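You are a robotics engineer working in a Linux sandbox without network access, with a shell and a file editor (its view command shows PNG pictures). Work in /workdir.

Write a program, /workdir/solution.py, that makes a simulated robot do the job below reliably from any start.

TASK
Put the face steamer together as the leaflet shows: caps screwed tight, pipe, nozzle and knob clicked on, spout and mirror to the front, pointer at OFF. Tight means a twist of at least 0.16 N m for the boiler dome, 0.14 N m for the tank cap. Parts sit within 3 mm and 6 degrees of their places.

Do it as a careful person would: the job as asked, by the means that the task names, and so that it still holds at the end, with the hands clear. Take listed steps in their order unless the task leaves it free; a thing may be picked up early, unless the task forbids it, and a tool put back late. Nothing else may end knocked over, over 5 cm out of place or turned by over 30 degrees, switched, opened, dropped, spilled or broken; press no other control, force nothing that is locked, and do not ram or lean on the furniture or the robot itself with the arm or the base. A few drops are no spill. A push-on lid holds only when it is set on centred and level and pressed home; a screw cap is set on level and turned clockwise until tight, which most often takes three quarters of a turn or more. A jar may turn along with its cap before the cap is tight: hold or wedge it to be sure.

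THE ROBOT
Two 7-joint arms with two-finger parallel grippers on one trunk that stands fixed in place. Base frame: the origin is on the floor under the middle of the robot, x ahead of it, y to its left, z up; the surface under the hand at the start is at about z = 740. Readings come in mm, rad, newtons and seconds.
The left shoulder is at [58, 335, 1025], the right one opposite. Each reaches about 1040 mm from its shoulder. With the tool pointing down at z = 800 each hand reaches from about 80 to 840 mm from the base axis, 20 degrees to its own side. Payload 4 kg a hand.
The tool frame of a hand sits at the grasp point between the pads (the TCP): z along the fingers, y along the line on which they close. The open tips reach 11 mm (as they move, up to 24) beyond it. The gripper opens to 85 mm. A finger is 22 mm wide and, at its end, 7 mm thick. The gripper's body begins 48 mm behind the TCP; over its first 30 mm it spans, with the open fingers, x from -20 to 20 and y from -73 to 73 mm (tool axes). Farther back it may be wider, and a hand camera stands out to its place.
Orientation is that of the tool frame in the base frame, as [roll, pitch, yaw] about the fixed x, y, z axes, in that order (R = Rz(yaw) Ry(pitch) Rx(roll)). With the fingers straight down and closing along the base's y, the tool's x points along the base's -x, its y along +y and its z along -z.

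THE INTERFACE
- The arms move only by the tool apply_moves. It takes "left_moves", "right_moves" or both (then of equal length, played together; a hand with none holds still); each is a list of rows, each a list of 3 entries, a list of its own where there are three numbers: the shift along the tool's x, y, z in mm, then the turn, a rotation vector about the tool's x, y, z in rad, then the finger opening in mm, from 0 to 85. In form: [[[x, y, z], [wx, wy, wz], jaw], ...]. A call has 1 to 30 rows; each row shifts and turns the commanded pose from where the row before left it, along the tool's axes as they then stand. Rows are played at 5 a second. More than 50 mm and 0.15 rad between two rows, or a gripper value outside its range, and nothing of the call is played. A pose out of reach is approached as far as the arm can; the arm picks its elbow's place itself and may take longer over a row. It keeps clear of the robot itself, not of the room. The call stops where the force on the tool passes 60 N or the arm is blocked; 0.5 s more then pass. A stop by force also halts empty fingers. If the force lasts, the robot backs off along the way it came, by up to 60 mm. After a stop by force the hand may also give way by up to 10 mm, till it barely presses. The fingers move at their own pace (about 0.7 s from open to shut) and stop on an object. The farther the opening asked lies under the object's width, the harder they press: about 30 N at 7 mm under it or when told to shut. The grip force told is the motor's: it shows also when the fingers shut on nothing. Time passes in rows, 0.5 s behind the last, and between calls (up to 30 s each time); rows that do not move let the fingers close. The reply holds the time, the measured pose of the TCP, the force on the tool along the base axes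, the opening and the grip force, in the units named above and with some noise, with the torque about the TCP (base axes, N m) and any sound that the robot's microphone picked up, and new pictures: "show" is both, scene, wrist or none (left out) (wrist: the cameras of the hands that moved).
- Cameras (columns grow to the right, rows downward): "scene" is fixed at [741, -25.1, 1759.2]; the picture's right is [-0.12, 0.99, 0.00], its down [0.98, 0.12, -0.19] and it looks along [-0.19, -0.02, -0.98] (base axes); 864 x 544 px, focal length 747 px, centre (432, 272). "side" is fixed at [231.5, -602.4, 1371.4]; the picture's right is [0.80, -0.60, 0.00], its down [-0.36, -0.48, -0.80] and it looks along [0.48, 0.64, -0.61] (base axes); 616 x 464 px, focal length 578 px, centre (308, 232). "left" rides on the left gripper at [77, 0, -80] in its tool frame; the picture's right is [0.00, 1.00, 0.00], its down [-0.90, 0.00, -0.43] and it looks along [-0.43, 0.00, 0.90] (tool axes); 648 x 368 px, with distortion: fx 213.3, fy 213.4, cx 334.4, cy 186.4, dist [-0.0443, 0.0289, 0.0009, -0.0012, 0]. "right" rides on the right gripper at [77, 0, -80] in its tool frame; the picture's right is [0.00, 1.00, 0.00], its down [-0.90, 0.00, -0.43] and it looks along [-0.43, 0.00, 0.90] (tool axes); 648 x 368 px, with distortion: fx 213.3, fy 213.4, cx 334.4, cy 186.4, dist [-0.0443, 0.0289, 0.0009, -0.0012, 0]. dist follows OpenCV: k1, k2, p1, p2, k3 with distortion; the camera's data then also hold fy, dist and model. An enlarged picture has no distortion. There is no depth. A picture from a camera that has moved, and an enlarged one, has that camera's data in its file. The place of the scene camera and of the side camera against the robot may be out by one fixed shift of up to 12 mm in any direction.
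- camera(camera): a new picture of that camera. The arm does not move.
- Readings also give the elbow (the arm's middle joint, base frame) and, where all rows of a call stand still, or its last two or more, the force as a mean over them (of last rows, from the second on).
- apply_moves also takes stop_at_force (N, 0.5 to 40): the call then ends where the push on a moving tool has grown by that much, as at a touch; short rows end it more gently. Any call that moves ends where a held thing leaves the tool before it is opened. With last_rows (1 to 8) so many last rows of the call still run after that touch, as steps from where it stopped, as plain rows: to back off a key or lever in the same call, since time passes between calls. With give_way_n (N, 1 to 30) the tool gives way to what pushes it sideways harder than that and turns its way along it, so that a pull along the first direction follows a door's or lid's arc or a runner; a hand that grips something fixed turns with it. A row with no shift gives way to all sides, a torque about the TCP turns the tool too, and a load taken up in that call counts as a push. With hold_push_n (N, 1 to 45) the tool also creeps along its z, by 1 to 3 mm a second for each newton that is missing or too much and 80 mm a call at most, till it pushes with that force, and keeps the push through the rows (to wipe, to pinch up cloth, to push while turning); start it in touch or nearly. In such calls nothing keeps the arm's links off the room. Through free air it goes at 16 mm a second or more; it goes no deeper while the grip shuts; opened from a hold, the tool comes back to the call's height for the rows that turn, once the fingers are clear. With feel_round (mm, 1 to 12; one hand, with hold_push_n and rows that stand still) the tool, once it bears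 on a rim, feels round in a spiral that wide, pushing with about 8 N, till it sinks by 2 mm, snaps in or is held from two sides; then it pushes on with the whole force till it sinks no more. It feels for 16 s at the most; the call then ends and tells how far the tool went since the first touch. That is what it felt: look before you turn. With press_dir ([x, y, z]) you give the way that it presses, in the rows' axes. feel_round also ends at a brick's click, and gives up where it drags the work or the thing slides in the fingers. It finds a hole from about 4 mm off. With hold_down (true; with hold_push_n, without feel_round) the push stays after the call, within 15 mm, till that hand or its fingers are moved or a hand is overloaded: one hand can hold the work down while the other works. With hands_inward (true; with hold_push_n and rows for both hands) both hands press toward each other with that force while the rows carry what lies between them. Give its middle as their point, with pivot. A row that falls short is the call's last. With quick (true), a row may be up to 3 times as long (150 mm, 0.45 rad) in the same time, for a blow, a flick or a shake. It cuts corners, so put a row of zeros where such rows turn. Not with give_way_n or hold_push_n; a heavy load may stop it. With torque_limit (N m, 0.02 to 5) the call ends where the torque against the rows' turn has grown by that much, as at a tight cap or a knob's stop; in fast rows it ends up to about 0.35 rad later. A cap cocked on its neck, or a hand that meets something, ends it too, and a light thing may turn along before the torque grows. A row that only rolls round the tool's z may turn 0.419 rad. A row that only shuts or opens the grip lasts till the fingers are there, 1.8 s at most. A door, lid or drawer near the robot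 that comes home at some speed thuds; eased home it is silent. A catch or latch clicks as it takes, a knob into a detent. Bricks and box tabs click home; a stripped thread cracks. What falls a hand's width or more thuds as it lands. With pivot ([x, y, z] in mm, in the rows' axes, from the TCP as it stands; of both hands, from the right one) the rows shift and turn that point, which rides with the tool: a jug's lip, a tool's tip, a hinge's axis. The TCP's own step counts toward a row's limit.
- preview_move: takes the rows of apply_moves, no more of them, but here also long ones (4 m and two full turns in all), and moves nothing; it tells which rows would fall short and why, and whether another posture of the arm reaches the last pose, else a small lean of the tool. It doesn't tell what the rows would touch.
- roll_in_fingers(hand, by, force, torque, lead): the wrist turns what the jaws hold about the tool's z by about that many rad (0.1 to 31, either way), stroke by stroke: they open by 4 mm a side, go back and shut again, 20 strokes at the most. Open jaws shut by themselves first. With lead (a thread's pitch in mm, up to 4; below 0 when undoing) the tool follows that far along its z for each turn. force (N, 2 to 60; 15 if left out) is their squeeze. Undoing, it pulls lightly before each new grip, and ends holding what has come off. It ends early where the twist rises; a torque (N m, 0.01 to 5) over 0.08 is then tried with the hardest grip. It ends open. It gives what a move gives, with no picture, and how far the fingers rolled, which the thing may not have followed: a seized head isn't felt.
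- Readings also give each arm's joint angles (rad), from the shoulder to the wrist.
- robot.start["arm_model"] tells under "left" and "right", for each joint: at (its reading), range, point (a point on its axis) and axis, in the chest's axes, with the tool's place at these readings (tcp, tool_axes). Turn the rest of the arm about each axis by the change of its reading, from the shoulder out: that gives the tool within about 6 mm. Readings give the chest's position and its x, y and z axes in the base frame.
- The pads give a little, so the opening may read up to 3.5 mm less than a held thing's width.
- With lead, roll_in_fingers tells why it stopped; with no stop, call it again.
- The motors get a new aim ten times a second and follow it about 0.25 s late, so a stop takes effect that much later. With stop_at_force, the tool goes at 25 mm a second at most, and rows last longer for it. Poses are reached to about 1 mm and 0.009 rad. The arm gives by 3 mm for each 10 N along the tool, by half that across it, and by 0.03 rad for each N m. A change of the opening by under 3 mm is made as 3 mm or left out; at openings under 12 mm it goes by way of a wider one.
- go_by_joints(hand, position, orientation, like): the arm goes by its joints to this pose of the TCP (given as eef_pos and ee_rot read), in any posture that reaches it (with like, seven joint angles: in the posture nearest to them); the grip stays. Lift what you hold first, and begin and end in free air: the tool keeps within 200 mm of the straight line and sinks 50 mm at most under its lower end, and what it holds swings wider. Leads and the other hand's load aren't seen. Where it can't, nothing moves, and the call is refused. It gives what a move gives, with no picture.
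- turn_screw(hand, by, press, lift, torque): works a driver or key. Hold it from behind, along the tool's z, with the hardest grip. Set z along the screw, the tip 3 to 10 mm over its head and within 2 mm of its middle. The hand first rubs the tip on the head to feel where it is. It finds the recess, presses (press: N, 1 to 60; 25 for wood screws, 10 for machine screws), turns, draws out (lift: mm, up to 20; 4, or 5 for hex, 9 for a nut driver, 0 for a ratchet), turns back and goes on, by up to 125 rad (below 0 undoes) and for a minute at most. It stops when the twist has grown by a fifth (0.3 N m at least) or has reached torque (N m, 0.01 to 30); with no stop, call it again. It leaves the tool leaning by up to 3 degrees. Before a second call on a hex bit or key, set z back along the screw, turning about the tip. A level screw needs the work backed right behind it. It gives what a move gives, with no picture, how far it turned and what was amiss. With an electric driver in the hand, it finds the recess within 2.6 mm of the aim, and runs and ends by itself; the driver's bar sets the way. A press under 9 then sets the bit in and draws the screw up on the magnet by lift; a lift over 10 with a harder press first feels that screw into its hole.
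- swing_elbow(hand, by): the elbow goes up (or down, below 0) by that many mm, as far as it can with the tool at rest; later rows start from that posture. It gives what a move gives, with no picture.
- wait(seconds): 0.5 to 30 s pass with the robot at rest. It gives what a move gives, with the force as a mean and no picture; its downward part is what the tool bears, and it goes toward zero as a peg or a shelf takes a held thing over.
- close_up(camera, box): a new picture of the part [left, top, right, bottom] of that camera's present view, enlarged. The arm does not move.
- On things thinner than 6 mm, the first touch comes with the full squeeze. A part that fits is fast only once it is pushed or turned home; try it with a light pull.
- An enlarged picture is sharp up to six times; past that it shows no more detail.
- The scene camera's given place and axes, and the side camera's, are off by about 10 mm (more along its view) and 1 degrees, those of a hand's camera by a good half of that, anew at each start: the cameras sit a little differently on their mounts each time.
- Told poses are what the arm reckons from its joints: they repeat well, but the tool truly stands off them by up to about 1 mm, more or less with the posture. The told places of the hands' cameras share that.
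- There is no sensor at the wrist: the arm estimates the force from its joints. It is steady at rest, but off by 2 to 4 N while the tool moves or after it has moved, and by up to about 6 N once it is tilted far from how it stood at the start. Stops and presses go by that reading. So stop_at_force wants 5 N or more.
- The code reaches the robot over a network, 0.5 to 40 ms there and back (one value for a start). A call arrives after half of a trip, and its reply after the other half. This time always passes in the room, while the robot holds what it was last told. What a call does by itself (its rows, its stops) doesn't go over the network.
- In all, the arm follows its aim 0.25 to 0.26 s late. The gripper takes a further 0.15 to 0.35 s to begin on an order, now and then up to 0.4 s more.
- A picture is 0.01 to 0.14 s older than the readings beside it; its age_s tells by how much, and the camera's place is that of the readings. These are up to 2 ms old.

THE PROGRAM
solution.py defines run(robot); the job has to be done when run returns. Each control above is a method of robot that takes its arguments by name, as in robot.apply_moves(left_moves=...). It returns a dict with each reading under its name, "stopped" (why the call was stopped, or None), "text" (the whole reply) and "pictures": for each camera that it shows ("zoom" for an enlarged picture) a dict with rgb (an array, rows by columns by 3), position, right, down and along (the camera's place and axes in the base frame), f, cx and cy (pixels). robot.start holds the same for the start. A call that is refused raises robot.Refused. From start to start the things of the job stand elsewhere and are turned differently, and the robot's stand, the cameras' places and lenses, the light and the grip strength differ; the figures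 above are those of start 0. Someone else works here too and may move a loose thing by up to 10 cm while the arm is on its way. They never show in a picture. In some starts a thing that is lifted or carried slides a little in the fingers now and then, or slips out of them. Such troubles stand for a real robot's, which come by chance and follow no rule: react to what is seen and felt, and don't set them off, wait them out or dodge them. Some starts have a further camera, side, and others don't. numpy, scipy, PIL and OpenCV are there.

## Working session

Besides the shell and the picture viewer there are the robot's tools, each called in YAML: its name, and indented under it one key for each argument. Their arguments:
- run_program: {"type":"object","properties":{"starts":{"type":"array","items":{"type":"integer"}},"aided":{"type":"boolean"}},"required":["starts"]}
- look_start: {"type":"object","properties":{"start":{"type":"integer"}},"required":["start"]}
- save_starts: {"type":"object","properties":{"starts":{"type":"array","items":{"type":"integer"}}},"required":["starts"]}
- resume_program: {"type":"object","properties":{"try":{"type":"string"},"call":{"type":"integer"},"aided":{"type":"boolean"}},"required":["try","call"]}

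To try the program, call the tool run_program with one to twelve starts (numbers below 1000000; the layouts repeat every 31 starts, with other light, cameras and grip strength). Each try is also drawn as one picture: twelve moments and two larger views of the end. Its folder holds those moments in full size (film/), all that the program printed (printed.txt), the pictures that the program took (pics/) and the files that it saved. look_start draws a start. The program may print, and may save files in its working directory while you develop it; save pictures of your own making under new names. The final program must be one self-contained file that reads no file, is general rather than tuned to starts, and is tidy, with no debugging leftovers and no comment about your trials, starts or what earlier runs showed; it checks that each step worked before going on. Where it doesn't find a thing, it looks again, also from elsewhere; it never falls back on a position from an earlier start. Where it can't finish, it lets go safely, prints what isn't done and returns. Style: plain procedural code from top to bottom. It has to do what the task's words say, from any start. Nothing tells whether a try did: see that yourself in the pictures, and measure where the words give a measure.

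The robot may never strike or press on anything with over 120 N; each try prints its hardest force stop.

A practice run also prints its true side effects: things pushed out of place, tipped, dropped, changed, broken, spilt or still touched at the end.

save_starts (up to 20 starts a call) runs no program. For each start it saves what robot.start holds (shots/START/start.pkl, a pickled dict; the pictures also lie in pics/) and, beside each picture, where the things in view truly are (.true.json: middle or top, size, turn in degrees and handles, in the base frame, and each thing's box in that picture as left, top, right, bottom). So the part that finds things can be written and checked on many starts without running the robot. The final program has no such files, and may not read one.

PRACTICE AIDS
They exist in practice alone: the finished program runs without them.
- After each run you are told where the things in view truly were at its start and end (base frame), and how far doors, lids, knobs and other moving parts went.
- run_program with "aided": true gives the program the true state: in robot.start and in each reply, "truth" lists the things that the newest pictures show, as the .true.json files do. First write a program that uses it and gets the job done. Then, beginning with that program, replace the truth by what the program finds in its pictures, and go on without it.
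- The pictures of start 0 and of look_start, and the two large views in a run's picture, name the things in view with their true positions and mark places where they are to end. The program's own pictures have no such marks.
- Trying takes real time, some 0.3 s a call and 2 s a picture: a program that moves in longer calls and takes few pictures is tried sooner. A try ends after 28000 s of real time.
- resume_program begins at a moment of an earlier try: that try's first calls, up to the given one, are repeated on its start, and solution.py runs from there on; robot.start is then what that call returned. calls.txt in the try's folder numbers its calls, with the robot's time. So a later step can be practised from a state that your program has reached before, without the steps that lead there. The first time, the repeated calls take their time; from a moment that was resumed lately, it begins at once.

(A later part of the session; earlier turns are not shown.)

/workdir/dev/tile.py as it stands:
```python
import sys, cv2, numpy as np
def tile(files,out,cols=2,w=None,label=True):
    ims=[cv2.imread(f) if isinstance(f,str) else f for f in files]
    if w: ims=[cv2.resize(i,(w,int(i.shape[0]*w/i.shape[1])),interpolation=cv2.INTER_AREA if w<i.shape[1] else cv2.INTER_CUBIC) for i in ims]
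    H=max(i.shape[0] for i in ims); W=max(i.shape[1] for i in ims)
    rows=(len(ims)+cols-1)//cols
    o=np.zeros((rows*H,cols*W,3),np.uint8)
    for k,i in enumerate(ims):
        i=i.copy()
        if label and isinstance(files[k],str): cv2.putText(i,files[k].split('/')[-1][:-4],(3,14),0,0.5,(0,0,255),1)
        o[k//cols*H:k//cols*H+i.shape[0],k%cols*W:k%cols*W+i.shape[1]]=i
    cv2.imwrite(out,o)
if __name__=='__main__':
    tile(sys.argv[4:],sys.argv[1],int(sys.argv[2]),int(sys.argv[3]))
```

```bash
cd /workdir; cat src/f_looking.py
```

```text
# ---------------------------------------------------------------------------------- looking

class Unfinished(Exception):
    """The job cannot be carried on."""


def around(pose, radius, height=0):
    """The corners of an upright box round a pose."""
    return pose[:3, 3] + np.array([(x, y, z) for x in (-radius, radius) for y in (-radius, radius) for z in (0, height)])


def upright(pose):
    return shift(*pose[:3, 3]) @ turn('z', yaw_of(pose))


def turns(angles):
    return [turn('z', angle) for angle in angles]


def nearest_arm(pose):
    return min(job.arms, key=lambda arm: gap(pose, shift(*arm.shoulder)))


def look(arm, points):
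    """An enlarged picture from the hand's camera that takes in the points."""
    tool, lens = tool_pose(arm), arm.lens
    lens.pose = tool @ arm.eye @ arm.mount
    pixels = np.clip(project(lens, np.eye(4), points.reshape(-1, 3)), 0, lens.size)
    half = np.maximum(np.ptp(pixels, axis=0) / 2 + 6, 40)
    half = np.minimum(np.maximum(half, half[::-1] * [1, 0.55]), lens.size / 2)
    middle = np.clip((pixels.min(axis=0) + pixels.max(axis=0)) / 2, half, lens.size - half)
    box = np.r_[middle - half, middle + half].astype(int).tolist()
    picture = call('close_up', camera=arm.name, box=box)['pictures']['zoom']
    view = make_view(picture, arm.mount)
    view.blockers = [(finger_shape(grip_width(arm)), tool)]
    debug_view(arm, view, picture)  #D
    return view


def aim_camera(arm, target, distance, swing, lean=0):
    """Aim the hand's camera down at the target from that distance, or from as near as the arm gets."""
    outward = unit(np.r_[target[:2, 3] - arm.shoulder[:2], 0])
    yaw = np.degrees(np.arctan2(outward[1], outward[0])) + arm.side * swing
    tool = turn('z', yaw) @ turn('y', -lean) @ DOWN
    tool = shift(*target[:3, 3] - place(tool @ arm.eye, np.array([[0, 0.12, 1]]) * distance)[0]) @ tool
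    tool = over(tool, 85, TABLE + 170)
    while spare_reach(arm, tool) < 25 and gap(tool, shift(*arm.shoulder)) > 300:
        tool = shift(*-5 * outward) @ tool
    if not arm.held and arm.opening < 85:
        set_opening(arm, 85)
    travel(arm, tool)


def find_housing_and_trays():
    """A first, rough idea of where they stand, from the scene camera."""
    middle = np.array([600, 0])
    for _ in range(3):
        view = make_view(call('camera', camera='scene')['pictures']['scene'])
        score, housing = search(view, HOUSING, turns(range(0, 360, 20)), middle, 500, lambda pose: TABLE, 8, 6)[0]
        found = [housing]
        for tray_score, tray in search(view, TRAY, turns(range(0, 180, 15)), middle, 600, lambda pose: TABLE, 8, 8):
            if tray_score > 0.08 and all(gap(tray, other) > 200 for other in found):
                found.append(tray)
        debug('scene', score, len(found))  #D
        if score > 0.25 and len(found) >= 3:
            job.housing, *job.trays = [shift(z=TABLE - pose[2, 3]) @ upright(pose) for pose in found[:3]]
            return
        for arm in job.arms:
            move(arm, shift(-40, 40 * arm.side) @ tool_pose(arm))
    raise Unfinished('the housing and its two trays were not found')


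def steamer_shape():
    """The housing together with the fitted parts that show well and sit exactly."""
    return joined(HOUSING, *[moved(SHAPES[name], seat) for name, seat in job.fitted.items()
                             if name not in ('ring', 'cucumber', 'mirror')])


def search_housing(view, slack):
    """The housing's pose if the view shows it near where it was seen last, else None."""
    for reach, yaws in ((50, (-3, 3)), (140, range(-42, 43, 12))):
        found = search(view, steamer_shape(), turns(yaw_of(job.housing) + np.array(yaws)), job.housing[:2, 3], reach,
                       lambda pose: TABLE, slack, 3)
        debug('  search housing', reach, found[0][0] if found else None)  #D
        if found and found[0][0] > 0.22:
            return found[0][1]


def solve_mount(arm, views, housings):
    """Fit the camera's mount and the housing's pose to the sightings. Tells if they agree."""
    housing = housings[-1]
    seen = [inverse(view.pose) @ pose for view, pose in zip(views, housings)]

    def residuals(x):
        errors = [step_of(inverse(housing @ nudge(x[6:])) @ view.told @ nudge(x[:6]) @ pose)
                  for view, pose in zip(views, seen)]
        found = housing @ nudge(x[6:])
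        return np.r_[(errors / np.array([0.5, 0.5, 0.5, 0.15, 0.15, 0.1])).ravel(),
                     x[:6] / [6, 6, 6, 0.7, 0.7, 0.7], (found[2, 3] - TABLE) / 0.7, found[:2, 2] / 0.001]

    for _ in range(2):
        x = least_squares(residuals, np.zeros(12), loss='soft_l1', f_scale=2).x
        arm.mount, job.housing = nudge(x[:6]), upright(housing @ nudge(x[6:]))
        for k, view in enumerate(views):
            view.pose = view.told @ arm.mount
            seen[k] = inverse(view.pose) @ fit([view], HOUSING, job.housing, [1.5, 1.5, 1.5, 0.5, 0.5, 0.5])[0]
    debug('mount', step_of(arm.mount), 'housing', step_of(job.housing), 'residual', abs(residuals(x)).max())  #D
    return abs(residuals(x)).max() < 5


def calibrate(arm):
    """Work out how the camera really sits on the hand, from four views of the housing."""
    stations = [(300, 15, 0), (240, 15, 20), (230, 95, 0), (230, 165, 0), (260, 60, 12), (260, 140, 0)]
    views, housings = [], []
    for distance, swing, lean in stations * 3:
        aim_camera(arm, job.housing @ shift(z=DECK), distance, swing, lean)
        view = look(arm, around(job.housing @ shift(z=DECK), 125, 40))
        housing = search_housing(view, 7)
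        if housing is None:
            housing = search_housing(view := look(arm, around(job.housing, 260)), 7)
        if housing is not None:
            views.append(view)
            housings.append(housing)
            job.housing = shift(z=TABLE - housing[2, 3]) @ upright(housing)
        if len(views) == 4:
            if solve_mount(arm, views, housings):
                return
            views, housings, arm.mount = [], [], np.eye(4)
            job.housing = shift(z=TABLE - housing[2, 3]) @ upright(housing)
    raise Unfinished(f'the {arm.name} camera does not find the housing')


def refit_housing(view, others):
    """Correct the housing's pose by a close view of it. Tells if it still stands there."""
    shape = steamer_shape()
    pose, quality = fit([view], shape, job.housing, [0.8, 0.8, 0.5, 0.05, 0.05, 0.2],
                        job.housing @ shift(z=DECK), others, tries=2)
    debug_fit(view, 'housing', shape, pose, others, quality)  #D
    debug('  housing %.2f' % quality, step_of(inverse(job.housing) @ pose))  #D
    if quality > 0.25:
        job.housing = upright(pose)
    return quality > 0.25


def find_housing(arm):
    """Look for the housing from higher up, when it is not where it stood."""
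    for swing in (15, 80, 140):
        aim_camera(arm, job.housing @ shift(z=DECK), 380, swing)
        housing = search_housing(look(arm, around(job.housing, 230, 100)), 0.5)
        if housing is not None:
            job.housing = upright(housing)
            return True
    return False


def share_in_sight(view, shape, pose, others):
    """How much of a thing's outline is neither hidden nor out of the picture."""
    whole = outline(Record(**{**vars(view), 'margin': np.inf, 'blockers': []}), shape, pose, most=300)
    return outline(view, shape, pose, others, 300).weights.sum() / max(whole.weights.sum(), 1)


def refit(view, name, pose, spread=(2, 2, 0.5, 0.1, 0.1, 3)):
    """Fit a standing part near a pose. Returns its pose and how well it looks like the part."""
    shape, others = SHAPES[name], things(name)
    spread = np.array(spread) * [1, 1, 1, 1, 1, PARTS[name].symmetry > 0]
    pose, quality = fit([view], shape, pose, spread, shift(*pose[:3, 3]), others, tries=3)
    debug_fit(view, name, shape, pose, others, quality)  #D
    return pose, quality * colour_scores(view, shape, pose, pose, others)


def sightings(view, name, middle, reach):
    """Places in the view where the part may stand, as (score, name, pose)."""
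    part, shape = PARTS[name], SHAPES[name]
    yaws = range(0, part.symmetry, 20) if part.symmetry and name != 'knob' else [0]
    found = []
    for score, pose in search(view, shape, [shift(z=part.stands) @ rest for rest in turns(yaws)], middle, reach, ground, 0.5):
        if score > 0.05 and name == 'knob':
            pose, score = refit(view, name, best_yaw(view, shape, pose), [1, 1, 0.5, 0, 0, 5])
        if score > part.likeness and share_in_sight(view, shape, pose, ()) > 0.5:
            found.append((score, name, pose))
    return found


def has_room(name, pose, others):
    """Whether a part can stand at pose beside the other parts."""
    def radius(name):
        return np.ptp(SHAPES[name]['points'], axis=0)[:2].min() / 2

    return all(gap(pose, at) > 0.8 * (radius(name) + radius(other)) for other, at in others.items() if other != name)


def missing_parts():
    return [name for name in PARTS if name not in job.loose and name not in job.fitted]


def update_parts(view, middle, reach):
    """Check the loose parts that should show in the view, and look for those that are missing."""
    found, doubtful, unseen = [], missing_parts(), {}
    for name, pose in job.loose.items():
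        if share_in_sight(view, SHAPES[name], pose, things(name)) < 0.6:
            unseen[name] = pose
            if norm(pose[:2, 3] - middle) < reach + 100:
                doubtful.append(name)
            continue
        pose, score = refit(view, name, pose)
        if score > PARTS[name].likeness:
            found.append((score, name, pose))
        else:
            debug('missing', name, score)  #D
            doubtful.append(name)
    found += [entry for name in doubtful for entry in sightings(view, name, middle, reach)]
    seen = {}
    for score, name, pose in sorted(found, key=lambda entry: -entry[0]):
        if name not in seen and has_room(name, pose, {**fitted_poses(), **seen}) and gap(pose, unseen.get(name, pose)) < 115:
            if name not in job.loose or gap(pose, job.loose[name]) > 4: debug('found', name, score, pose[:3, 3], yaw_of(pose), truth_error(name, pose))  #D
            seen[name] = pose
    job.loose = {**{name: pose for name, pose in unseen.items() if has_room(name, pose, seen)}, **seen}
    job.last_seen.update(job.loose)


def survey(spot, swing=10, lean=3):
    """Look down on a spot of the table and note where the trays and parts round it stand."""
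    arm, middle = nearest_arm(spot), spot[:2, 3]
    spot = shift(*middle, TABLE)
    aim_camera(arm, spot, 370, swing, lean)
    view = look(arm, around(spot, 185, 40))
    for number, tray in enumerate(job.trays):
        if gap(tray, spot) < 50:
            found = search(view, TRAY, turns(yaw_of(tray) + np.array([-3, 3])), tray[:2, 3], 110, lambda pose: TABLE, 0.5, 2)
            if found and found[0][0] > 0.1:
                job.trays[number] = found[0][1]
    update_parts(view, middle, 175)
    if 'mirror' in missing_parts():
        update_parts(look(arm, around(spot, 185, 160)), middle, 175)


def find_parts(names):
    """Look over the trays and the table, from several sides, until the parts' places are known."""
    near = job.last_seen.get(names[0], job.trays[0])
    trays = sorted(job.trays, key=lambda tray: gap(tray, near))
    spots = trays + ([near, job.housing @ shift(y=-170)] if names[0] in job.last_seen else [])
    for swing, lean in ((10, 3), (70, 0), (30, 20)):
        for spot in spots:
            if any(name not in job.loose for name in names):
                survey(spot, swing, lean)
```

```bash
cd /workdir; cat src/g_job.py src/z_debug.py
```

```text
# --------------------------------------------------------------------------------- planning

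def height_of(name, pose):
    """The z of the part's highest point."""
    return place(pose, SHAPES[name]['points'])[:, 2].max()


def grip_frame(arm, part, spin):
    """The middle of the grip in the part's frame, with y along the line of closing."""
    return turn('z', spin) @ shift(0, arm.side * part.offset, np.mean(part.zone))


def grasp_of(arm, part, spin, lean):
    """The tool's pose in the part's frame."""
    beyond = (np.ptp(part.zone) / 2 - 8 * abs(np.sin(np.radians(lean)))) / np.cos(np.radians(lean))
    return grip_frame(arm, part, spin) @ turn('y', -lean) @ DOWN @ shift(z=beyond - tip_reach(part.width))


def tool_costs(arm, tools, rise, opening, maps):
    """How awkward tool poses are that are come down to from rise above; inf if impossible."""
    spare = np.minimum(spare_reach(arm, tools), spare_reach(arm, shift(z=rise) @ tools))
    wound, points = winding(arm, tools), hand_points(opening)
    costs = np.interp(spare, [5, 20, 50], [5, 1, 0]) + np.interp(wound, [-10, 10, 60, 140, 240], [6, 0, 0, 2, 5])
    for heights, cost in zip(maps, (np.inf, 6, 1.5)):
        costs = costs + np.where(depth_in(heights, tools, points) > 0, cost, 0)
    for failed in arm.failed:
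        costs = costs + 5 * np.exp(-(((tools - failed) * [2.7, 2.7, 2.7, 0.01]) ** 2).sum(axis=(-1, -2)))
    far_edge = max(place(pose, shape['points'])[:, 0].max() for shape, pose in things())
    points = place(tools, points)
    unseen = ((points[..., 0] > far_edge + 10) & (points[..., 2] < TABLE + 170)).any(axis=-1)
    return np.where((spare < 5) | (wound < -10) | (wound > 240) | unseen, np.inf, costs)


def direct_plan(name, source, target, entry, maps):
    """The easiest way for one hand to take the part from source to target."""
    part, plans = PARTS[name], []
    turned = part.spins[None, :] - part.spins[:, None]
    same = turned % (part.symmetry or 1) == 0
    lift, dropped = max(TABLE + 75 - source[2, 3], 40), part.rests * (entry > 0)
    for arm in job.arms:
        for lean in part.leans:
            grasps = np.array([grasp_of(arm, part, spin, lean) for spin in part.spins])
            takes, puts = source @ grasps, shift(z=dropped) @ target @ grasps
            put_costs = tool_costs(arm, puts, entry + 25 - dropped, part.width + 8, maps)
            if part.finish == 'screw' and entry:
                put_costs = put_costs + sum(np.isinf(np.roll(put_costs, k)) / abs(k) for k in range(-6, 7) if k)
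            costs = (tool_costs(arm, takes, lift, part.width + 12, maps)[:, None] + put_costs
                     + abs(winding(arm, takes)[:, None] - winding(arm, puts)) / 100
                     + np.where(same, abs(lean) / 10, np.inf))
            take, put = np.unravel_index(costs.argmin(), costs.shape)
            plans.append(Record(cost=costs[take, put], arm=arm, lean=lean, spin=part.spins[take], grasp=grasps[take],
                                turned=turn('z', turned[take, put]), source=source, stage=None))
    return min(plans, key=lambda plan: plan.cost)


def stage_poses(name):
    """Poses on the free table in front of the housing where the part can be taken anew."""
    spots = [job.housing @ shift(x, -150) for x in (0, -50, 50)]
    spot = max(spots, key=lambda s: min([100] + [gap(s, p) for other, p in job.loose.items() if other != name]))
    return [shift(*spot[:2, 3], TABLE) @ rest for rest in turns(range(0, PARTS[name].symmetry or 1, 30))]


def make_plan(name):
    """How to bring a part to its seat: directly, or by way of the table for a better grip."""
    part, source, maps = PARTS[name], job.loose[name], height_maps(name, (2, 5, 10))
    seat = job.housing @ part.seat
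    plans = [direct_plan(name, source, seat, part.entry, maps)]
    if plans[0].cost > 10 and name != 'mirror':
        for stage in stage_poses(name):
            plan = direct_plan(name, source, stage, 0, maps)
            plan.cost += 6 + direct_plan(name, stage, seat, part.entry, maps).cost
            plan.stage = stage
            plans.append(plan)
    plan = min(plans, key=lambda plan: plan.cost)
    if plan.cost == np.inf:
        raise Unfinished(f'no hand can bring the {name} to its place')
    debug('plan', name, plan.arm.name, 'cost %.1f' % plan.cost, 'lean', plan.lean, 'spin', plan.spin, 'turned', round(yaw_of(plan.turned)), 'staged' * (plan.stage is not None))  #D
    return plan


# ------------------------------------------------------------------------- taking and giving

def holding(arm):
    width = PARTS[arm.held].width
    return max(width - 5, 4.5) < grip_width(arm) < width + 3


def held_pose(arm):
    return tool_pose(arm) @ inverse(arm.grasp)


def bring_to(arm, pose, **options):
    """Move straight until the held part has that pose."""
    return move(arm, pose @ arm.grasp, **options)


def let_go(arm, name, pose):
    """Open the fingers a little and draw them up off the part, which stands at pose."""
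    set_opening(arm, max(PARTS[name].width + 9, 16))
    arm.held = None
    move(arm, over(tool_pose(arm), arm.opening, height_of(name, pose) + 14))


def grip(arm, name, pose, grasp):
    """Come down on the part from just above it and close the fingers. Tells if they hold it."""
    part, tool = PARTS[name], pose @ grasp
    arm.opening = part.width + 12
    move(arm, over(tool, arm.opening, height_of(name, pose) + 6), still=3)
    if move(arm, tool, pitch=5, stop_at_force=9)['stopped']:
        arm.failed.append(tool)
        return False
    set_opening(arm, part.width - part.squeeze)
    found = inverse(pose) @ tool_pose(arm)
    arm.held, arm.grasp = name, found @ shift(y=found[:3, 1] @ (grasp - found)[:3, 3])
    debug('  grip', grip_width(arm), job.readings[arm.name + '_grip_force'], step_of(inverse(tool) @ tool_pose(arm)))  #D
    return holding(arm)


def take(name):
    """Look, plan and pick the part up. Returns the plan, or None if the part is not in the hand."""
    find_parts([name])
    if name not in job.loose:
        raise Unfinished(f'the {name} was not found')
    plan, pose = make_plan(name), job.loose[name]
    arm = plan.arm
    tallest = max(height_of(other, at) for other, at in job.loose.items() if other in (name, 'tank', 'dome', 'filter'))
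    arm.opening = 85
    high = over(pose @ plan.grasp, 85, max(tallest + 15, height_of(name, pose) + 45))
    travel(arm, shift(*-25 * unit(np.r_[high[:2, 3] - arm.shoulder[:2], 0])) @ high)
    update_parts(look(arm, around(pose, 95, max(50, np.ptp(SHAPES[name]['points'][:, 2])))), pose[:2, 3], 110)
    if name not in job.loose or gap(job.loose[name], pose) > 20:
        return None

    plan, pose = make_plan(name), job.loose[name]
    if plan.arm is not arm:
        return None
    arm.opening = max(PARTS[name].width + 12, 40)
    if not travel(arm, over(pose @ plan.grasp, arm.opening, height_of(name, pose) + 14)):
        arm.failed.append(pose @ plan.grasp)
        return None
    pose, score = refit(look(arm, place(pose, SHAPES[name]['points']) + [[[-15, -15, 0]], [[15, 15, 0]]]), name, pose)
    debug('  hover %.2f' % score, step_of(inverse(job.loose[name]) @ pose), truth_error(name, pose))  #D
    if score < 0.8 * PARTS[name].likeness:
        del job.loose[name]
        return None

    job.loose[name] = plan.source = pose
    if grip(arm, name, pose, plan.grasp):
        move(arm, shift(z=28) @ tool_pose(arm), pitch=9, still=0)
        if holding(arm):
            del job.loose[name]
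            return plan
    let_go(arm, name, pose)


def measure_grip(arm, plan, target, entry):
    """See how the part sits in the fingers. Returns the view, which also shows the target."""
    name, pose = arm.held, held_pose(arm)
    part, shape = PARTS[name], SHAPES[name]
    view = look(arm, np.vstack([place(pose, shape['points']), around(shift(z=entry) @ target, 45)]))
    frame = pose @ grip_frame(arm, part, plan.spin)
    steady, steady_quality = fit([view], shape, pose, np.minimum(part.play, [0.3, 0.3, 0.15, 1, 1, 1]), frame, tries=0)
    slid, quality = fit([view], shape, pose, part.play, frame, tries=6)
    debug('  held %.2f/%.2f' % (steady_quality, quality), step_of(inverse(frame) @ steady @ inverse(pose) @ frame), step_of(inverse(frame) @ slid @ inverse(pose) @ frame), 'w', grip_width(arm))  #D
    pose, quality = (slid, quality) if quality > steady_quality + 0.06 else (steady, steady_quality)
    debug_fit(view, name, shape, pose, (), quality)  #D
    debug('      ', truth_error(name, pose))  #D
    if quality > 0.25:
        arm.grasp = inverse(pose) @ tool_pose(arm)
    return view


def set_down(arm, plan, target):
    """Stand the held part at target, on the table or where it came from."""
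    name = arm.held
    if holding(arm):
        travel(arm, shift(z=35) @ target @ arm.grasp)
    if holding(arm):
        measure_grip(arm, plan, target, 0)
        bring_to(arm, shift(z=20) @ target)
        bring_to(arm, shift(z=-1) @ target, pitch=3, stop_at_force=7)
        job.loose[name] = job.last_seen[name] = target
        let_go(arm, name, target)
    else:
        job.last_seen[name], arm.held = tool_pose(arm), None


def seat_of(name, plan, height=0.0):
    return shift(z=height) @ job.housing @ PARTS[name].seat @ plan.turned


def line_up(arm, plan):
    """Hold the part just over its seat, by sight. Tells if it got there."""
    name = arm.held
    part = PARTS[name]
    for _ in range(5):
        if not holding(arm):
            return False
        view = measure_grip(arm, plan, seat_of(name, plan), part.entry)
        if not refit_housing(view, [(SHAPES[name], held_pose(arm))]):
            if not find_housing(arm) or not travel(arm, seat_of(name, plan, part.entry + 20) @ arm.grasp):
                return False
            continue
        off = step_of(inverse(seat_of(name, plan, part.entry + 5)) @ held_pose(arm))
        bring_to(arm, seat_of(name, plan, part.entry + 5) @ debug_offset(name), pitch=8)
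        if norm(off[:2]) < 2 + 9 * (name in OFFSET) and norm(off[3:]) < 2 and abs(off[2]) < 5:
            return True
    return False


def insert(arm, plan):
    """Lower the held part into its seat. Tells if it went in as far as it goes by itself."""
    name = arm.held
    part = PARTS[name]

    def height():
        return held_pose(arm)[2, 3] - seat_of(name, plan)[2, 3]

    if not travel(arm, seat_of(name, plan, part.entry + 20) @ arm.grasp):
        return False
    for _ in range(4):
        if not line_up(arm, plan):
            return False
        debug('  aim', step_of(inverse(seat_of(name, plan)) @ held_pose(arm)))  #D
        depth = {'drop': part.rests, 'screw': part.rests - 2}.get(part.finish, -1.5)
        depth -= DEEPER.get(name, 0)  #D
        bring_to(arm, seat_of(name, plan, depth) @ debug_offset(name), pitch=4, stop_at_force=8)
        debug('  down', step_of(inverse(seat_of(name, plan)) @ held_pose(arm)), job.readings[arm.name + '_wrist_force'])  #D
        if holding(arm) and height() > part.rests + 3 + DEEPER.get(name, 0) and part.finish != 'drop':
            down = (-tool_pose(arm)[2, :3]).tolist()
            reply = play(arm, [tool_pose(arm)] * 2, hold_push_n=8, feel_round=4, press_dir=down)
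            debug('  felt', step_of(inverse(seat_of(name, plan)) @ held_pose(arm)), [l for l in reply['text'].splitlines() if 'fe' in l])  #D
        if holding(arm) and height() < part.rests + 3 + DEEPER.get(name, 0):
            return True
        move(arm, shift(z=part.entry + 5 - height()) @ tool_pose(arm), pitch=6)
    return False


# -------------------------------------------------------------------------------- fastening

TIGHTENING_TORQUE, THREAD_PITCH = 0.3, 3


def screw_on(arm, plan):
    """Turn the held cap clockwise, stroke by stroke. Tells if it has become tight.

    It is tight when two strokes running end on the twist, or when the fingers have turned
    twice as far as the thread goes.
    """
    name = arm.held
    part, seat = PARTS[name], seat_of(name, plan)
    start, thread = held_pose(arm)[2, 3] - seat[2, 3], 360 * part.rests / THREAD_PITCH

    def tool_at(angle, turned):
        return shift(z=max(start - THREAD_PITCH * turned / 360, 0) - 0.5) @ seat @ turn('z', angle) @ arm.grasp

    def room(direction):
        tools = np.array([tool_at(direction * angle, thread) for angle in range(7, 176, 7)])
        free = tool_costs(arm, tools, 0, part.width + 9, height_maps(name, (2, 4, 6))) < np.inf
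        return direction * 7 * np.r_[free & (winding(arm, tools) > 0), False].argmin()

    low, high = room(-1), room(1)
    angle = turned = stops = 0
    for _ in range(40):
        if angle > low:
            stroke = [tool_at(a, turned + angle - a) for a in range(angle - 7, low - 1, -7)]
            stopped = play(arm, stroke, torque_limit=TIGHTENING_TORQUE)['stopped']
            reached = wrap(yaw_of(inverse(seat) @ held_pose(arm)))
            stops = 1 + stops * (angle - reached < 35) if stopped else 0
            turned, angle = turned + angle - reached, 7 * round(reached / 7)
            debug('  stroke', (low, high), 'turned %.0f' % turned, 'z %.1f' % (held_pose(arm)[2, 3] - seat[2, 3]), job.readings[arm.name + '_wrist_torque'], job.readings[arm.name + '_wrist_force'], grip_width(arm))  #D
        if (stops >= 2 and turned > thread / 2) or turned > 2 * thread:
            debug_screw(arm, tool_at, angle, turned, part)  #D
            return True
        if stops >= 4:
            break
        set_opening(arm, part.width + 9)
        back = min(high, max(low + 56, angle) if stops else low + 175)
        play(arm, [tool_at(a, turned) for a in [*range(angle, back, 7), back, back]])
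        set_opening(arm, part.width - part.squeeze)
        angle = back
    return False


def press_home(arm, name, plan, force):
    """Press down on a part that lies on its seat, with the tips of the fingers."""
    (opening, height), seat = PARTS[name].press, seat_of(name, plan)
    edge = shift(-10 * np.sign(plan.lean), 0, -tip_reach(opening))
    tool = seat @ turn('z', plan.spin) @ shift(z=height) @ turn('y', -plan.lean) @ DOWN @ edge
    above = over(tool, opening, height_of(name, seat) + PARTS[name].rests + 4)
    arm.opening = opening
    move(arm, above, still=4)
    move(arm, shift(z=-force * 0.35) @ tool, pitch=2.5, stop_at_force=force)
    debug('  press', step_of(inverse(tool) @ tool_pose(arm)), job.readings[arm.name + '_wrist_force'])  #D
    move(arm, shift(z=6) @ above, still=0)
    set_opening(arm, 70)


def sits_right(name, off):
    slack = 1.3 if name == 'cucumber' else 1
    return norm(off[:2]) < 2.5 * slack and abs(off[2]) < 2.8 * slack and norm(off[3:5]) < 4.5 * slack and abs(off[5]) < 4


def check_seat(arm, name, plan):
    """Look at the part on its seat, if need be from another side too.

    Returns its pose, or None if it is not there, and whether it sits right.
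    """
    part, shape, seen = PARTS[name], SHAPES[name], None
    for swing in (None, 20, 100):
        if swing:
            aim_camera(arm, seat_of(name, plan, part.entry), 190, swing)
        seat = seat_of(name, plan)
        view = look(arm, np.vstack([place(seat, shape['points']), around(shift(z=part.entry) @ seat, 50)]))
        refit_housing(view, [(shape, seat)])
        seat = seat_of(name, plan)
        home, home_score = refit(view, name, seat, [0.5, 0.5, 0.7, 1, 1, 3])
        raised, score = refit(view, name, shift(z=7) @ seat, [1.5, 1.5, 4, 4, 4, 4])
        debug('  check %.2f/%.2f' % (home_score, score), step_of(inverse(seat) @ home), step_of(inverse(seat) @ raised), truth_error(name, seat))  #D
        pose, score = (raised, score) if score > 1.15 * home_score else (home, home_score)
        if score > 0.7 * part.likeness:
            seen = pose
            if sits_right(name, step_of(inverse(seat) @ pose)):
                return pose, True
    return seen, False


def finish(arm, plan):
    """Fasten the inserted part and let go of it. Tells if it then sits right."""
    name, clicks = arm.held, plan.clicks
    part = PARTS[name]
    if part.finish == 'screw' and not screw_on(arm, plan):
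        let_go(arm, name, seat_of(name, plan))
        raise Unfinished(f'the {name} does not screw down')
    let_go(arm, name, seat_of(name, plan, part.rests))
    for force in (30, 40, 40):
        if part.finish == 'drop' or (part.finish == 'snap' and job.clicks == clicks):
            if force > 30: travel(arm, over(seat_of(name, plan) @ plan.grasp, arm.opening, height_of(name, seat_of(name, plan, 20))))
            press_home(arm, name, plan, 8 if part.finish == 'drop' else force)
        pose, right = check_seat(arm, name, plan)
        if right and (part.finish != 'snap' or job.clicks > clicks):
            job.fitted[name] = part.seat @ plan.turned
            return True
        if part.press is None or pose is None:
            break
    if pose is not None:
        if part.finish in ('screw', 'drop') or job.clicks > clicks:
            job.loose[name] = pose
            raise Unfinished(f'the {name} does not sit right')
        job.loose[name] = pose
    job.last_seen[name] = job.housing
    return False


def assemble(name):
    """Fit one part, taking it anew as often as it is lost or found out of place."""
    for arm in job.arms:
        arm.failed = []
    for _ in range(12):
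        plan = take(name)
        if plan is None:
            continue
        arm, plan.clicks = plan.arm, job.clicks
        if plan.stage is not None:
            set_down(arm, plan, plan.stage @ plan.turned)
        elif not insert(arm, plan):
            arm.failed.append(seat_of(name, plan) @ plan.grasp)
            set_down(arm, plan, plan.source)
        elif finish(arm, plan):
            return
    raise Unfinished(f'the {name} could not be fitted')


def prepare():
    """Find the housing, the trays and the parts, and calibrate the hands' cameras."""
    if debug_resume(): return  #D
    for arm in job.arms:
        unwind(arm)
    find_housing_and_trays()
    for arm in job.arms:
        calibrate(arm)
        survey(min(job.trays, key=lambda tray: gap(tray, shift(*arm.shoulder))))
    find_parts(list(PARTS))


def run(robot):
    vars(job).update(robot=robot, readings=dict(robot.start), housing=None, trays=[], loose={}, fitted={},
                     last_seen={}, clicks=0)
    job.arms = [make_arm('left', 1), make_arm('right', -1)]
    try:
        prepare()
        for name in PARTS:
            if name in job.fitted: continue  #D
            debug_state(name)  #D
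            assemble(name)
            print(f'The {name} is in place.')
    except Unfinished as reason:
        print(f'Stopped: {reason}. Not fitted:', ', '.join(name for name in PARTS if name not in job.fitted))
    for arm in job.arms:
        if not arm.parked:
            park(arm)
    debug_end()  #D

import pickle, time, traceback
np.set_printoptions(precision=2, suppress=True, linewidth=200)
DEEPER = dict(mirror=10)
OFFSET = dict()
SCREW_TEST = True
def debug_offset(name): return shift(*OFFSET.get(name, (0, 0)))
def debug_screw(arm, tool_at, angle, turned, part):
    if not SCREW_TEST: return
    def report(tag):
        call('camera', camera='scene'); r = job.readings
        debug('   screw', tag, 'hand %.1f' % yaw_of(tool_pose(arm)), 'part', DBG.truth[arm.held]['yaw'], DBG.truth[arm.held]['centre'], 'housing', DBG.truth['housing']['yaw'], r[arm.name + '_wrist_torque'])
    report('stop')
    set_opening(arm, part.width + 9); play(arm, [tool_at(a, turned) for a in range(angle, angle + 36, 7)]); set_opening(arm, part.width - part.squeeze); report('regrip')
    for a in (31, 27, 23, 16, 9, 2):
        play(arm, [tool_at(angle + a, turned)] * 4); report(a)
    for a in (6, 10, 14, 21, 14, 7, 0):
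        play(arm, [tool_at(angle + a, turned)] * 4); report(a)
DBG = Record(calls=0, views=[], truth={}, states={}, t0=time.time(), cpu=time.process_time(), out=[])
OLD = dict(cucumber='chunk', nozzle='head', filter='cartridge', battery='pack')
def debug(*a):
    a = ['%.2f' % x if isinstance(x, (float, np.floating)) else x for x in a]
    print('[%d %.0f]' % (DBG.calls, job.readings['time']), *a)
def debug_reply(control, reply):
    DBG.calls += 1
    for t in reply.get('truth', []): DBG.truth[t['name'].split()[-1]] = t
    extra = [l.split('; the commanded')[0] for l in reply['text'].split('\n') if any(k in l for k in ('heard', 'stopped', 'reach', 'short'))]
    if extra: debug('   !', ' | '.join(extra)[:260])
def debug_miss(arm, miss):
    if norm(miss[:3]) > 1 or norm(miss[3:]) > .5: debug('   miss', miss, job.readings[arm.name + '_joint angles'])
def debug_view(arm, view, picture):
    view.log = dict(call=DBG.calls, pic={k: v for k, v in picture.items() if k != 'rgb'}, png=cv2.imencode('.png', picture['rgb'])[1], mount=arm.mount, hand=arm.name, tool=tool_pose(arm), w=grip_width(arm), fits=[], truth=dict(DBG.truth),
                    housing=job.housing, loose=dict(job.loose), fitted=dict(job.fitted), trays=list(job.trays), held=arm.held, grasp=arm.grasp)
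    DBG.views.append(view.log)
def debug_fit(view, name, shape, pose, others, quality):
    e = outline(view, shape, pose, others)
    if len(e.points) < 5: return
    f, s = match_edges(view, e, pose, 2); px = project(view, pose, e.points)
    view.log['fits'].append((name, pose, quality, px.astype(np.float32), (s > .4) & (norm(f - px, axis=1) < 1)))
def truth_error(name, pose):
    t = DBG.truth.get(OLD.get(name, name))
    if not t: return ''
    p = SHAPES[name]['points']; c = place(pose, ((p.min(0) + p.max(0)) / 2)[None])[0]
    return 'true-est %s tilt %s/%.0f yaw %.0f' % ((t['centre'] - c).round(1), t.get('tilt'), tilt_of(pose), wrap(t['yaw'] - yaw_of(pose)) if PARTS[name].symmetry else 0)
def debug_state(name):
    debug('=====', name, 'real %.0f cpu %.0f' % (time.time() - DBG.t0, time.process_time() - DBG.cpu))
    DBG.states[name] = pickle.dumps(dict(calls=DBG.calls, job={k: v for k, v in vars(job).items() if k not in ('robot', 'readings', 'arms')}, arms=[{k: v for k, v in vars(a).items() if k != 'lens'} for a in job.arms]))
def debug_resume():
    if RESUME is None: return False
    s = pickle.loads(RESUME); DBG.calls = s['calls']; vars(job).update(s['job'])
    for a, b in zip(job.arms, s['arms']): vars(a).update(b)
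    return True
def debug_end():
    debug('end', 'real %.0f cpu %.0f' % (time.time() - DBG.t0, time.process_time() - DBG.cpu))
    pickle.dump(dict(views=DBG.views, states=DBG.states), open('log.pkl', 'wb'))
    print(' ' * 1600)
_run = run
def run(robot):
    if RESUME is not None and 'pictures' not in robot.start or not all(h in robot.start.get('pictures', {}) for h in ('left', 'right')):
        robot.start['pictures'] = {h: robot.camera(camera=h)['pictures'][h] for h in ('left', 'right')}
    if 'arm_model' not in robot.start: robot.start['arm_model'] = ARM_MODEL
    try: _run(robot)
    except Exception:
        print(traceback.format_exc()); debug_end()
```

```bash
cd /workdir; cat dev/lib.py; cat dev/view.py; python3 -c "
import json
t=json.load(open('shots/0/pics/000_scene.true.json')) if __import__('os').path.exists('shots/0/pics/000_scene.true.json') else None
print(t)
"; ls shots/0 shots/0/pics; tail -40 runs/011_start0/printed.txt | cut -c1-220
```

```text
import pickle,sys,glob,time
for f in ['src/a_head.py','src/b_shapes.py','dev/kit0.py','src/c_kit.py','src/d_vision.py']: exec(compile(open('/workdir/'+f).read(),f,'exec'))
sys.path.insert(0,'/workdir/dev')
from tile import tile
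np.set_printoptions(precision=2,suppress=True,linewidth=170)
OLD=dict(cup='cup',ring='ring',basket='basket',cucumber='chunk',dome='dome',pipe='pipe',nozzle='head',tank='tank',filter='cartridge',cap='cap',battery='pack',vial='vial',knob='knob',mirror='mirror',housing='housing')
def true_pose(n,T):
    t=T[OLD[n]]; c=np.array(t['centre'],float); c[2]=t['foot_top_z'][0]
    P=shift(*c)@turn('z',t['yaw'])
    return P@shift(y=10) if n=='nozzle' else P
def toolpose(l):
    T=shift(*l['pose'][0]); T[:3,:3]=l['pose'][1]; return T
def fingers(w,T):
    tip=11+np.sqrt(57.15**2-(w/2-4.9)**2)-43
    return [(joined(*[block('black',s,shift(0,k*(w/2+y),tip-z)) for k in(-1,1) for s,y,z in(((23,8,40),4.3,39.5),((26,20,50),12,62),((40,45,30),25,tip+70))]),T)]
def draw(view,items,rgb,k=1,txt=''):
    im=cv2.resize(rgb[:,:,::-1],None,fx=k,fy=k,interpolation=cv2.INTER_CUBIC).copy()
    for shape,pose,others in items:
        e=outline(view,shape,pose,others)
        if not len(e.points): continue
        f,s=match_edges(view,e,pose,2); px=project(view,pose,e.points); good=(s>.4)&(norm(f-px,axis=1)<1)
        for p,g in zip((px+.5)*k-.5,good): cv2.circle(im,(int(p[0]*16),int(p[1]*16)),12,(0,255,0) if g else (0,0,255),-1,cv2.LINE_AA,4)
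    cv2.putText(im,txt,(3,16),0,.55,(255,0,255),2)
    return im
def handeye(views,seen,H0):
    def res(x):
        H=H0@nudge(x[6:]); m=nudge(x[:6])
        return np.concatenate([step_of(inverse(H)@v.told@m@s)/[.5,.5,.5,.15,.15,.1] for v,s in zip(views,seen)]+[x[:6]/[5,5,5,.7,.7,.7],x[8:11]/[.7,.05,.05]])
    r=least_squares(res,np.zeros(12),loss='soft_l1',f_scale=2); return nudge(r.x[:6]),H0@nudge(r.x[6:]),r.fun
def shape_ba(n,p,free,obs,rounds=(4,3,2,2,2,2),pri=1.0):
    # obs: list of dict(view,pose0,frame,spread,step,others)
    p=dict(p); p0=dict(p)
    for reach in rounds:
        sh=make(n,p); d=[]
        for k in free:
            for e in(1e-3,-1e-3):
                q=dict(p); q[k]+=e; s=make(n,q)
                if len(s['points'])==len(sh['points']): break
            d.append((s['points']-sh['points'])/e)
        K=len(free); N=K+6*len(obs); Hs=np.zeros((N,N)); g=np.zeros(N)
        Hs[:K,:K]+=np.eye(K)/pri**2; g[:K]+=np.array([p0[k]-p[k] for k in free])/pri**2; qs=[]
        for i,o in enumerate(obs):
            v=o['view']; po=lambda s:o['frame']@nudge(s)@inverse(o['frame'])@o['pose0']
            P=po(o['step']); o['pose']=P; e=outline(v,sh,P,o.get('others',())); sl=slice(K+6*i,K+6*i+6)
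            Hs[sl,sl]+=np.diag(o['spread']**-2.); g[sl]-=o['step']/o['spread']**2
            if len(e.points)<5: continue
            f,st=match_edges(v,e,P,reach); px=project(v,P,e.points); err=((f-px)*e.normals).sum(1)
            J=[((project(v,P,e.points+.01*dd[e.index])-px)*e.normals).sum(1)/.01 for dd in d]+[((project(v,po(o['step']+.01*np.eye(6)[k]),e.points)-px)*e.normals).sum(1)/.01 for k in range(6)]
            J=np.array(J); w=e.weights*st/(1+(err/(.35*reach))**2); idx=np.r_[:K,K+6*i:K+6*i+6]
            Hs[np.ix_(idx,idx)]+=J*w@J.T/15; g[idx]+=J*w@err/15; qs.append(w.sum()/e.weights.sum())
        x=np.linalg.solve(Hs,g)
        for k,dx in zip(free,x): p[k]+=dx
        for i,o in enumerate(obs): o['step']=o['step']+x[K+6*i:K+6*i+6]
    sd=np.sqrt(np.diag(np.linalg.inv(Hs)))[:K]
    print(n,'q %.2f'%np.mean(qs),' '.join('%s=%.2f(%.2f)'%(k,p[k],s) for k,s in zip(free,sd)))
    return p
HE=pickle.load(open('/workdir/dev/he.pkl','rb'))
T0={t['name'].split()[-1]:t for t in __import__('json').load(open(glob.glob('/workdir/shots/0/pics/*scene.true.json')[0]))['things']}
LOGS={}
def log(s):
    if s not in LOGS: LOGS[s]=pickle.load(open(f'/workdir/runs/009_start{s}/log.pkl' if s else '/workdir/runs/006_start0/log.pkl','rb'))
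    return LOGS[s]
def get(s,tag,k=-1):
    l=[l for l in log(s) if l['tag']==tag]
    if not l: return None,None
    l=l[k]; v=make_view(l['pic'],HE[s,l['hand']][0]); v.rgb=l['pic']['rgb']; v.tool=toolpose(l)
    v.w=l['r']['w'] if 'w' in l['r'] else l['r'].get(l['hand']+'_grip_width',85); v.blockers=fingers(v.w,v.tool); return l,v
# view.py run_dir out cols width call... : pictures of a run with the fitted outlines
import sys,pickle,cv2,numpy as np
sys.path.insert(0,'/workdir/dev')
from tile import tile
L=pickle.load(open(sys.argv[1]+'/log.pkl','rb'))
plain='-p' in sys.argv
calls=[int(a) for a in sys.argv[5:] if a!='-p']; ims=[]
for v in L['views']:
    if v['call'] not in calls: continue
    im=cv2.cvtColor(cv2.imdecode(v['png'],1),cv2.COLOR_RGB2BGR); k=2
    im=cv2.resize(im,None,fx=k,fy=k,interpolation=cv2.INTER_CUBIC)
    if not plain:
        for name,pose,q,px,good in v['fits']:
            for p,g in zip(px,good): cv2.circle(im,(int((p[0]+.5)*k),int((p[1]+.5)*k)),1,(0,255,0) if g else (0,0,255),-1)
    cv2.putText(im,'%d %s'%(v['call'],' '.join('%s %.2f'%(f[0],f[2]) for f in v['fits'])),(5,30),0,1,(255,0,255),2)
    ims.append(im)
tile(ims,sys.argv[2],int(sys.argv[3]),int(sys.argv[4]))
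{'time_s': 0.0, 'things': [{'name': 'steamer housing', 'centre': [642.0, 15.0, 772.0], 'size': [210.0, 150.0, 64.0], 'yaw': -91.0, 'tilt': 0, 'foot_top_z': [740.0, 804.0], 'box': [402, 277, 575, 411]}, {'name': 'boiler cup', 'centre': [521.0, 212.0, 772.0], 'size': [42.0, 42.0, 56.0], 'yaw': -88.0, 'tilt': 0, 'foot_top_z': [744.0, 800.0], 'box': [625, 252, 667, 290]}, {'name': 'sealing ring', 'centre': [711.0, 345.0, 755.0], 'size': [51.0, 51.0, 9.0], 'yaw': -88.0, 'tilt': 0, 'foot_top_z': [751.0, 760.0], 'box': [714, 408, 756, 449]}, {'name': 'herb basket', 'centre': [716.0, 220.0, 759.0], 'size': [42.0, 42.0, 31.0], 'yaw': -88.0, 'tilt': 0, 'foot_top_z': [744.0, 775.0], 'box': [623, 404, 658, 437]}, {'name': 'cucumber chunk', 'centre': [668.0, 278.0, 764.0], 'size': [24.0, 24.0, 40.0], 'yaw': -88.0, 'tilt': 0, 'foot_top_z': [744.0, 784.0], 'box': [673, 379, 701, 399]}, {'name': 'water tank', 'centre': [520.0, -301.0, 790.0], 'size': [52.0, 52.0, 92.0], 'yaw': -91.0, 'tilt': 0, 'foot_top_z': [744.0, 836.0], 'box': [234, 195, 292, 251]}, {'name': 'filter cartridge', 'centre': [622.0, -182.0, 779.0], 'size': [31.0, 31.0, 71.0], 'yaw': -91.0, 'tilt': 0, 'foot_top_z': [744.0, 815.0], 'box': [325, 294, 352, 321]}, {'name': 'battery pack', 'centre': [620.0, -302.0, 772.0], 'size': [46.0, 18.0, 56.0], 'yaw': -91.0, 'tilt': 0, 'foot_top_z': [744.0, 800.0], 'box': [230, 286, 275, 310]}, {'name': 'scent vial', 'centre': [571.0, -242.0, 768.0], 'size': [20.0, 20.0, 48.0], 'yaw': -91.0, 'tilt': 0, 'foot_top_z': [744.0, 792.0], 'box': [295, 260, 314, 279]}, {'name': 'stem mirror', 'centre': [717.0, -309.0, 821.0], 'size': [58.0, 10.0, 154.0], 'yaw': -91.0, 'tilt': 1, 'foot_top_z': [744.0, 898.0], 'box': [187, 359, 242, 374]}, {'name': 'boiler dome', 'centre': [521.0, 337.0, 783.0],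 'size': [60.0, 60.0, 79.0], 'yaw': -88.0, 'tilt': 0, 'foot_top_z': [744.0, 823.0], 'box': [711, 256, 773, 308]}, {'name': 'steam pipe', 'centre': [616.0, 211.0, 771.0], 'size': [40.0, 40.0, 54.0], 'yaw': -88.0, 'tilt': 0, 'foot_top_z': [744.0, 798.0], 'box': [619, 326, 657, 359]}, {'name': 'nozzle head', 'centre': [617.0, 347.0, 769.0], 'size': [42.0, 62.0, 50.0], 'yaw': -123.0, 'tilt': 0, 'foot_top_z': [744.0, 794.0], 'box': [716, 333, 768, 379]}, {'name': 'tank cap', 'centre': [522.0, -181.0, 758.0], 'size': [45.0, 45.0, 28.0], 'yaw': -91.0, 'tilt': 0, 'foot_top_z': [744.0, 772.0], 'box': [337, 222, 372, 258]}, {'name': 'timer knob', 'centre': [717.0, -179.0, 753.0], 'size': [28.0, 28.0, 18.0], 'yaw': -41.0, 'tilt': 0, 'foot_top_z': [744.0, 762.0], 'box': [325, 372, 347, 394]}, {'name': 'blue boiler tray', 'centre': [618.0, 276.0, 746.0], 'size': [240.0, 290.0, 12.0], 'yaw': -88.0, 'tilt': 0, 'foot_top_z': [740.0, 752.0], 'box': [589, 240, 776, 471]}]}
shots/0:
pics
start.pkl

shots/0/pics:
000_left.json
000_left.png
000_left.true.json
000_right.json
000_right.png
000_right.true.json
000_scene.json
000_scene.png
000_scene.true.json
000_side.json
000_side.png
000_side.true.json
[365 671]   held 0.60/0.60 [ 0.13 -0.18 -0.03 -0.07 -0.19  0.01] [ 0.35 -0.17 -0.24 -0.08 -0.03  0.02] w 40.00
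[365 671]        true-est [ 0.3 -0.   0.1] tilt 0/0 yaw 0
[365 671]   housing 0.47 [ 0.14  0.05  0.11 -0.    0.    0.01]
[367 672]   held 0.60/0.58 [ 0.07 -0.5  -0.03  0.02  0.24  0.02] [ 0.25 -0.48 -0.22  0.02  0.42  0.02] w 40.00
[367 672]        true-est [0.7 0.2 0. ] tilt 0/0 yaw 0
[367 672]   housing 0.47 [ 0.19 -0.02  0.11 -0.    0.    0.02]
[368 674]   aim [ 0.2   0.27 20.76  0.27  0.24  0.1 ]
[369 676]   down [ 0.14 -0.13  2.57 -0.04 -0.4  -0.42] [-0.3, -1.4, 5.8]
[373 684]   press [-0.06 -0.15 -1.05 -0.09 -0.23  0.04] [-2.1, 2.1, 15.3]
[376 687]   housing 0.48 [ 0.   -0.3   0.1  -0.01  0.    0.  ]
[376 687]   check 0.38/0.42 [ 0.19  0.02  1.86 -0.19  0.36  0.  ] [-0.   -0.2   2.63 -0.1   0.13 -0.  ] true-est [0.5 0.3 2.1] tilt 0/0 yaw 0
[379 694]    ! heard: snap
[379 694]   press [ 0.25 -0.16  0.15  0.09 -0.4   0.21] [-3.5, 2.1, 18.9]
[382 697]   housing 0.46 [-0.1   0.1   0.13 -0.01 -0.   -0.01]
[382 697]   check 0.39/0.41 [-0.14  0.09  0.91 -0.13  0.28 -0.  ] [-0.29 -0.03  1.37 -0.05  0.18 -0.  ] true-est [0.4 0.2 1. ] tilt 0/0 yaw 0
The pipe is in place.
[382 697] ===== nozzle real 1237 cpu 66
[382 697] plan nozzle left cost 6.0 lean 0 spin 246 turned 0 
[384 703] plan nozzle left cost 6.0 lean 0 spin 246 turned 0 
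[386 705]   hover 0.68 [ 0.29  0.06  0.36  0.   -0.    0.33] true-est [ 1.1  0.1 -0.3] tilt 0/0 yaw -0
[389 711]   grip 41.60 29.20 [ 0.47 -0.65 -1.11 -0.32 -0.11  0.02]
[391 717]    miss [-1.3   1.53  1.3   0.41 -0.12  0.06] [0.461, 0.942, 0.171, 0.63, -0.136, 1.58, 0.084]
[392 717]   held 0.44/0.67 [-0.14  0.5  -0.12  0.1   1.01 -1.47] [ 0.42  0.77 -0.54 -0.    1.69 -2.37] w 41.60
[392 717]        true-est [ 1.  -0.2  0.2] tilt 2/2 yaw -0
[392 717]   housing 0.53 [-0.09 -0.68  0.02  0.01  0.    0.03]
[394 718]   held 0.72/0.74 [ 0.02  0.28  0.06  0.01  0.   -0.23] [-0.05  0.28  0.17 -0.02  0.19 -0.26] w 41.60
[394 718]        true-est [1.9 0.1 0.3] tilt 0/0 yaw 0
[394 718]   housing 0.54 [ 0.21 -0.15  0.04  0.01  0.    0.01]
[395 720]   aim [ 0.13  0.38 18.8  -0.01 -0.23 -0.17]
[396 722]    ! stopped in row 7 (left hand): the force on the tool changed by as much as was asked
[396 722]   down [-0.28 -0.28  6.7  -0.1   0.3  -0.18] [0.1, -0.7, 0.9]
[400 729]    ! heard: snap
[400 729]   press [-0.28  0.17 -0.46  0.32  0.4   0.11] [-2.5, 0.1, 13.8]
[403 732]   housing 0.60 [-0.01  0.54 -0.21  0.01  0.    0.  ]
[403 732]   check 0.69/0.70 [-0.06 -0.37  1.05  0.49 -0.02 -0.15] [-0.07 -0.28  1.23  0.45  0.09 -0.2 ] true-est [0.7 0.1 1.2] tilt 0/0 yaw 0
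The nozzle is in place.
[403 732] ===== mirror real 1291 cpu 67
Stopped: no hand can bring the mirror to its place. Not fitted: mirror
[404 737] end real 1296 cpu 67
                                                                                                                                                                                                                            
```

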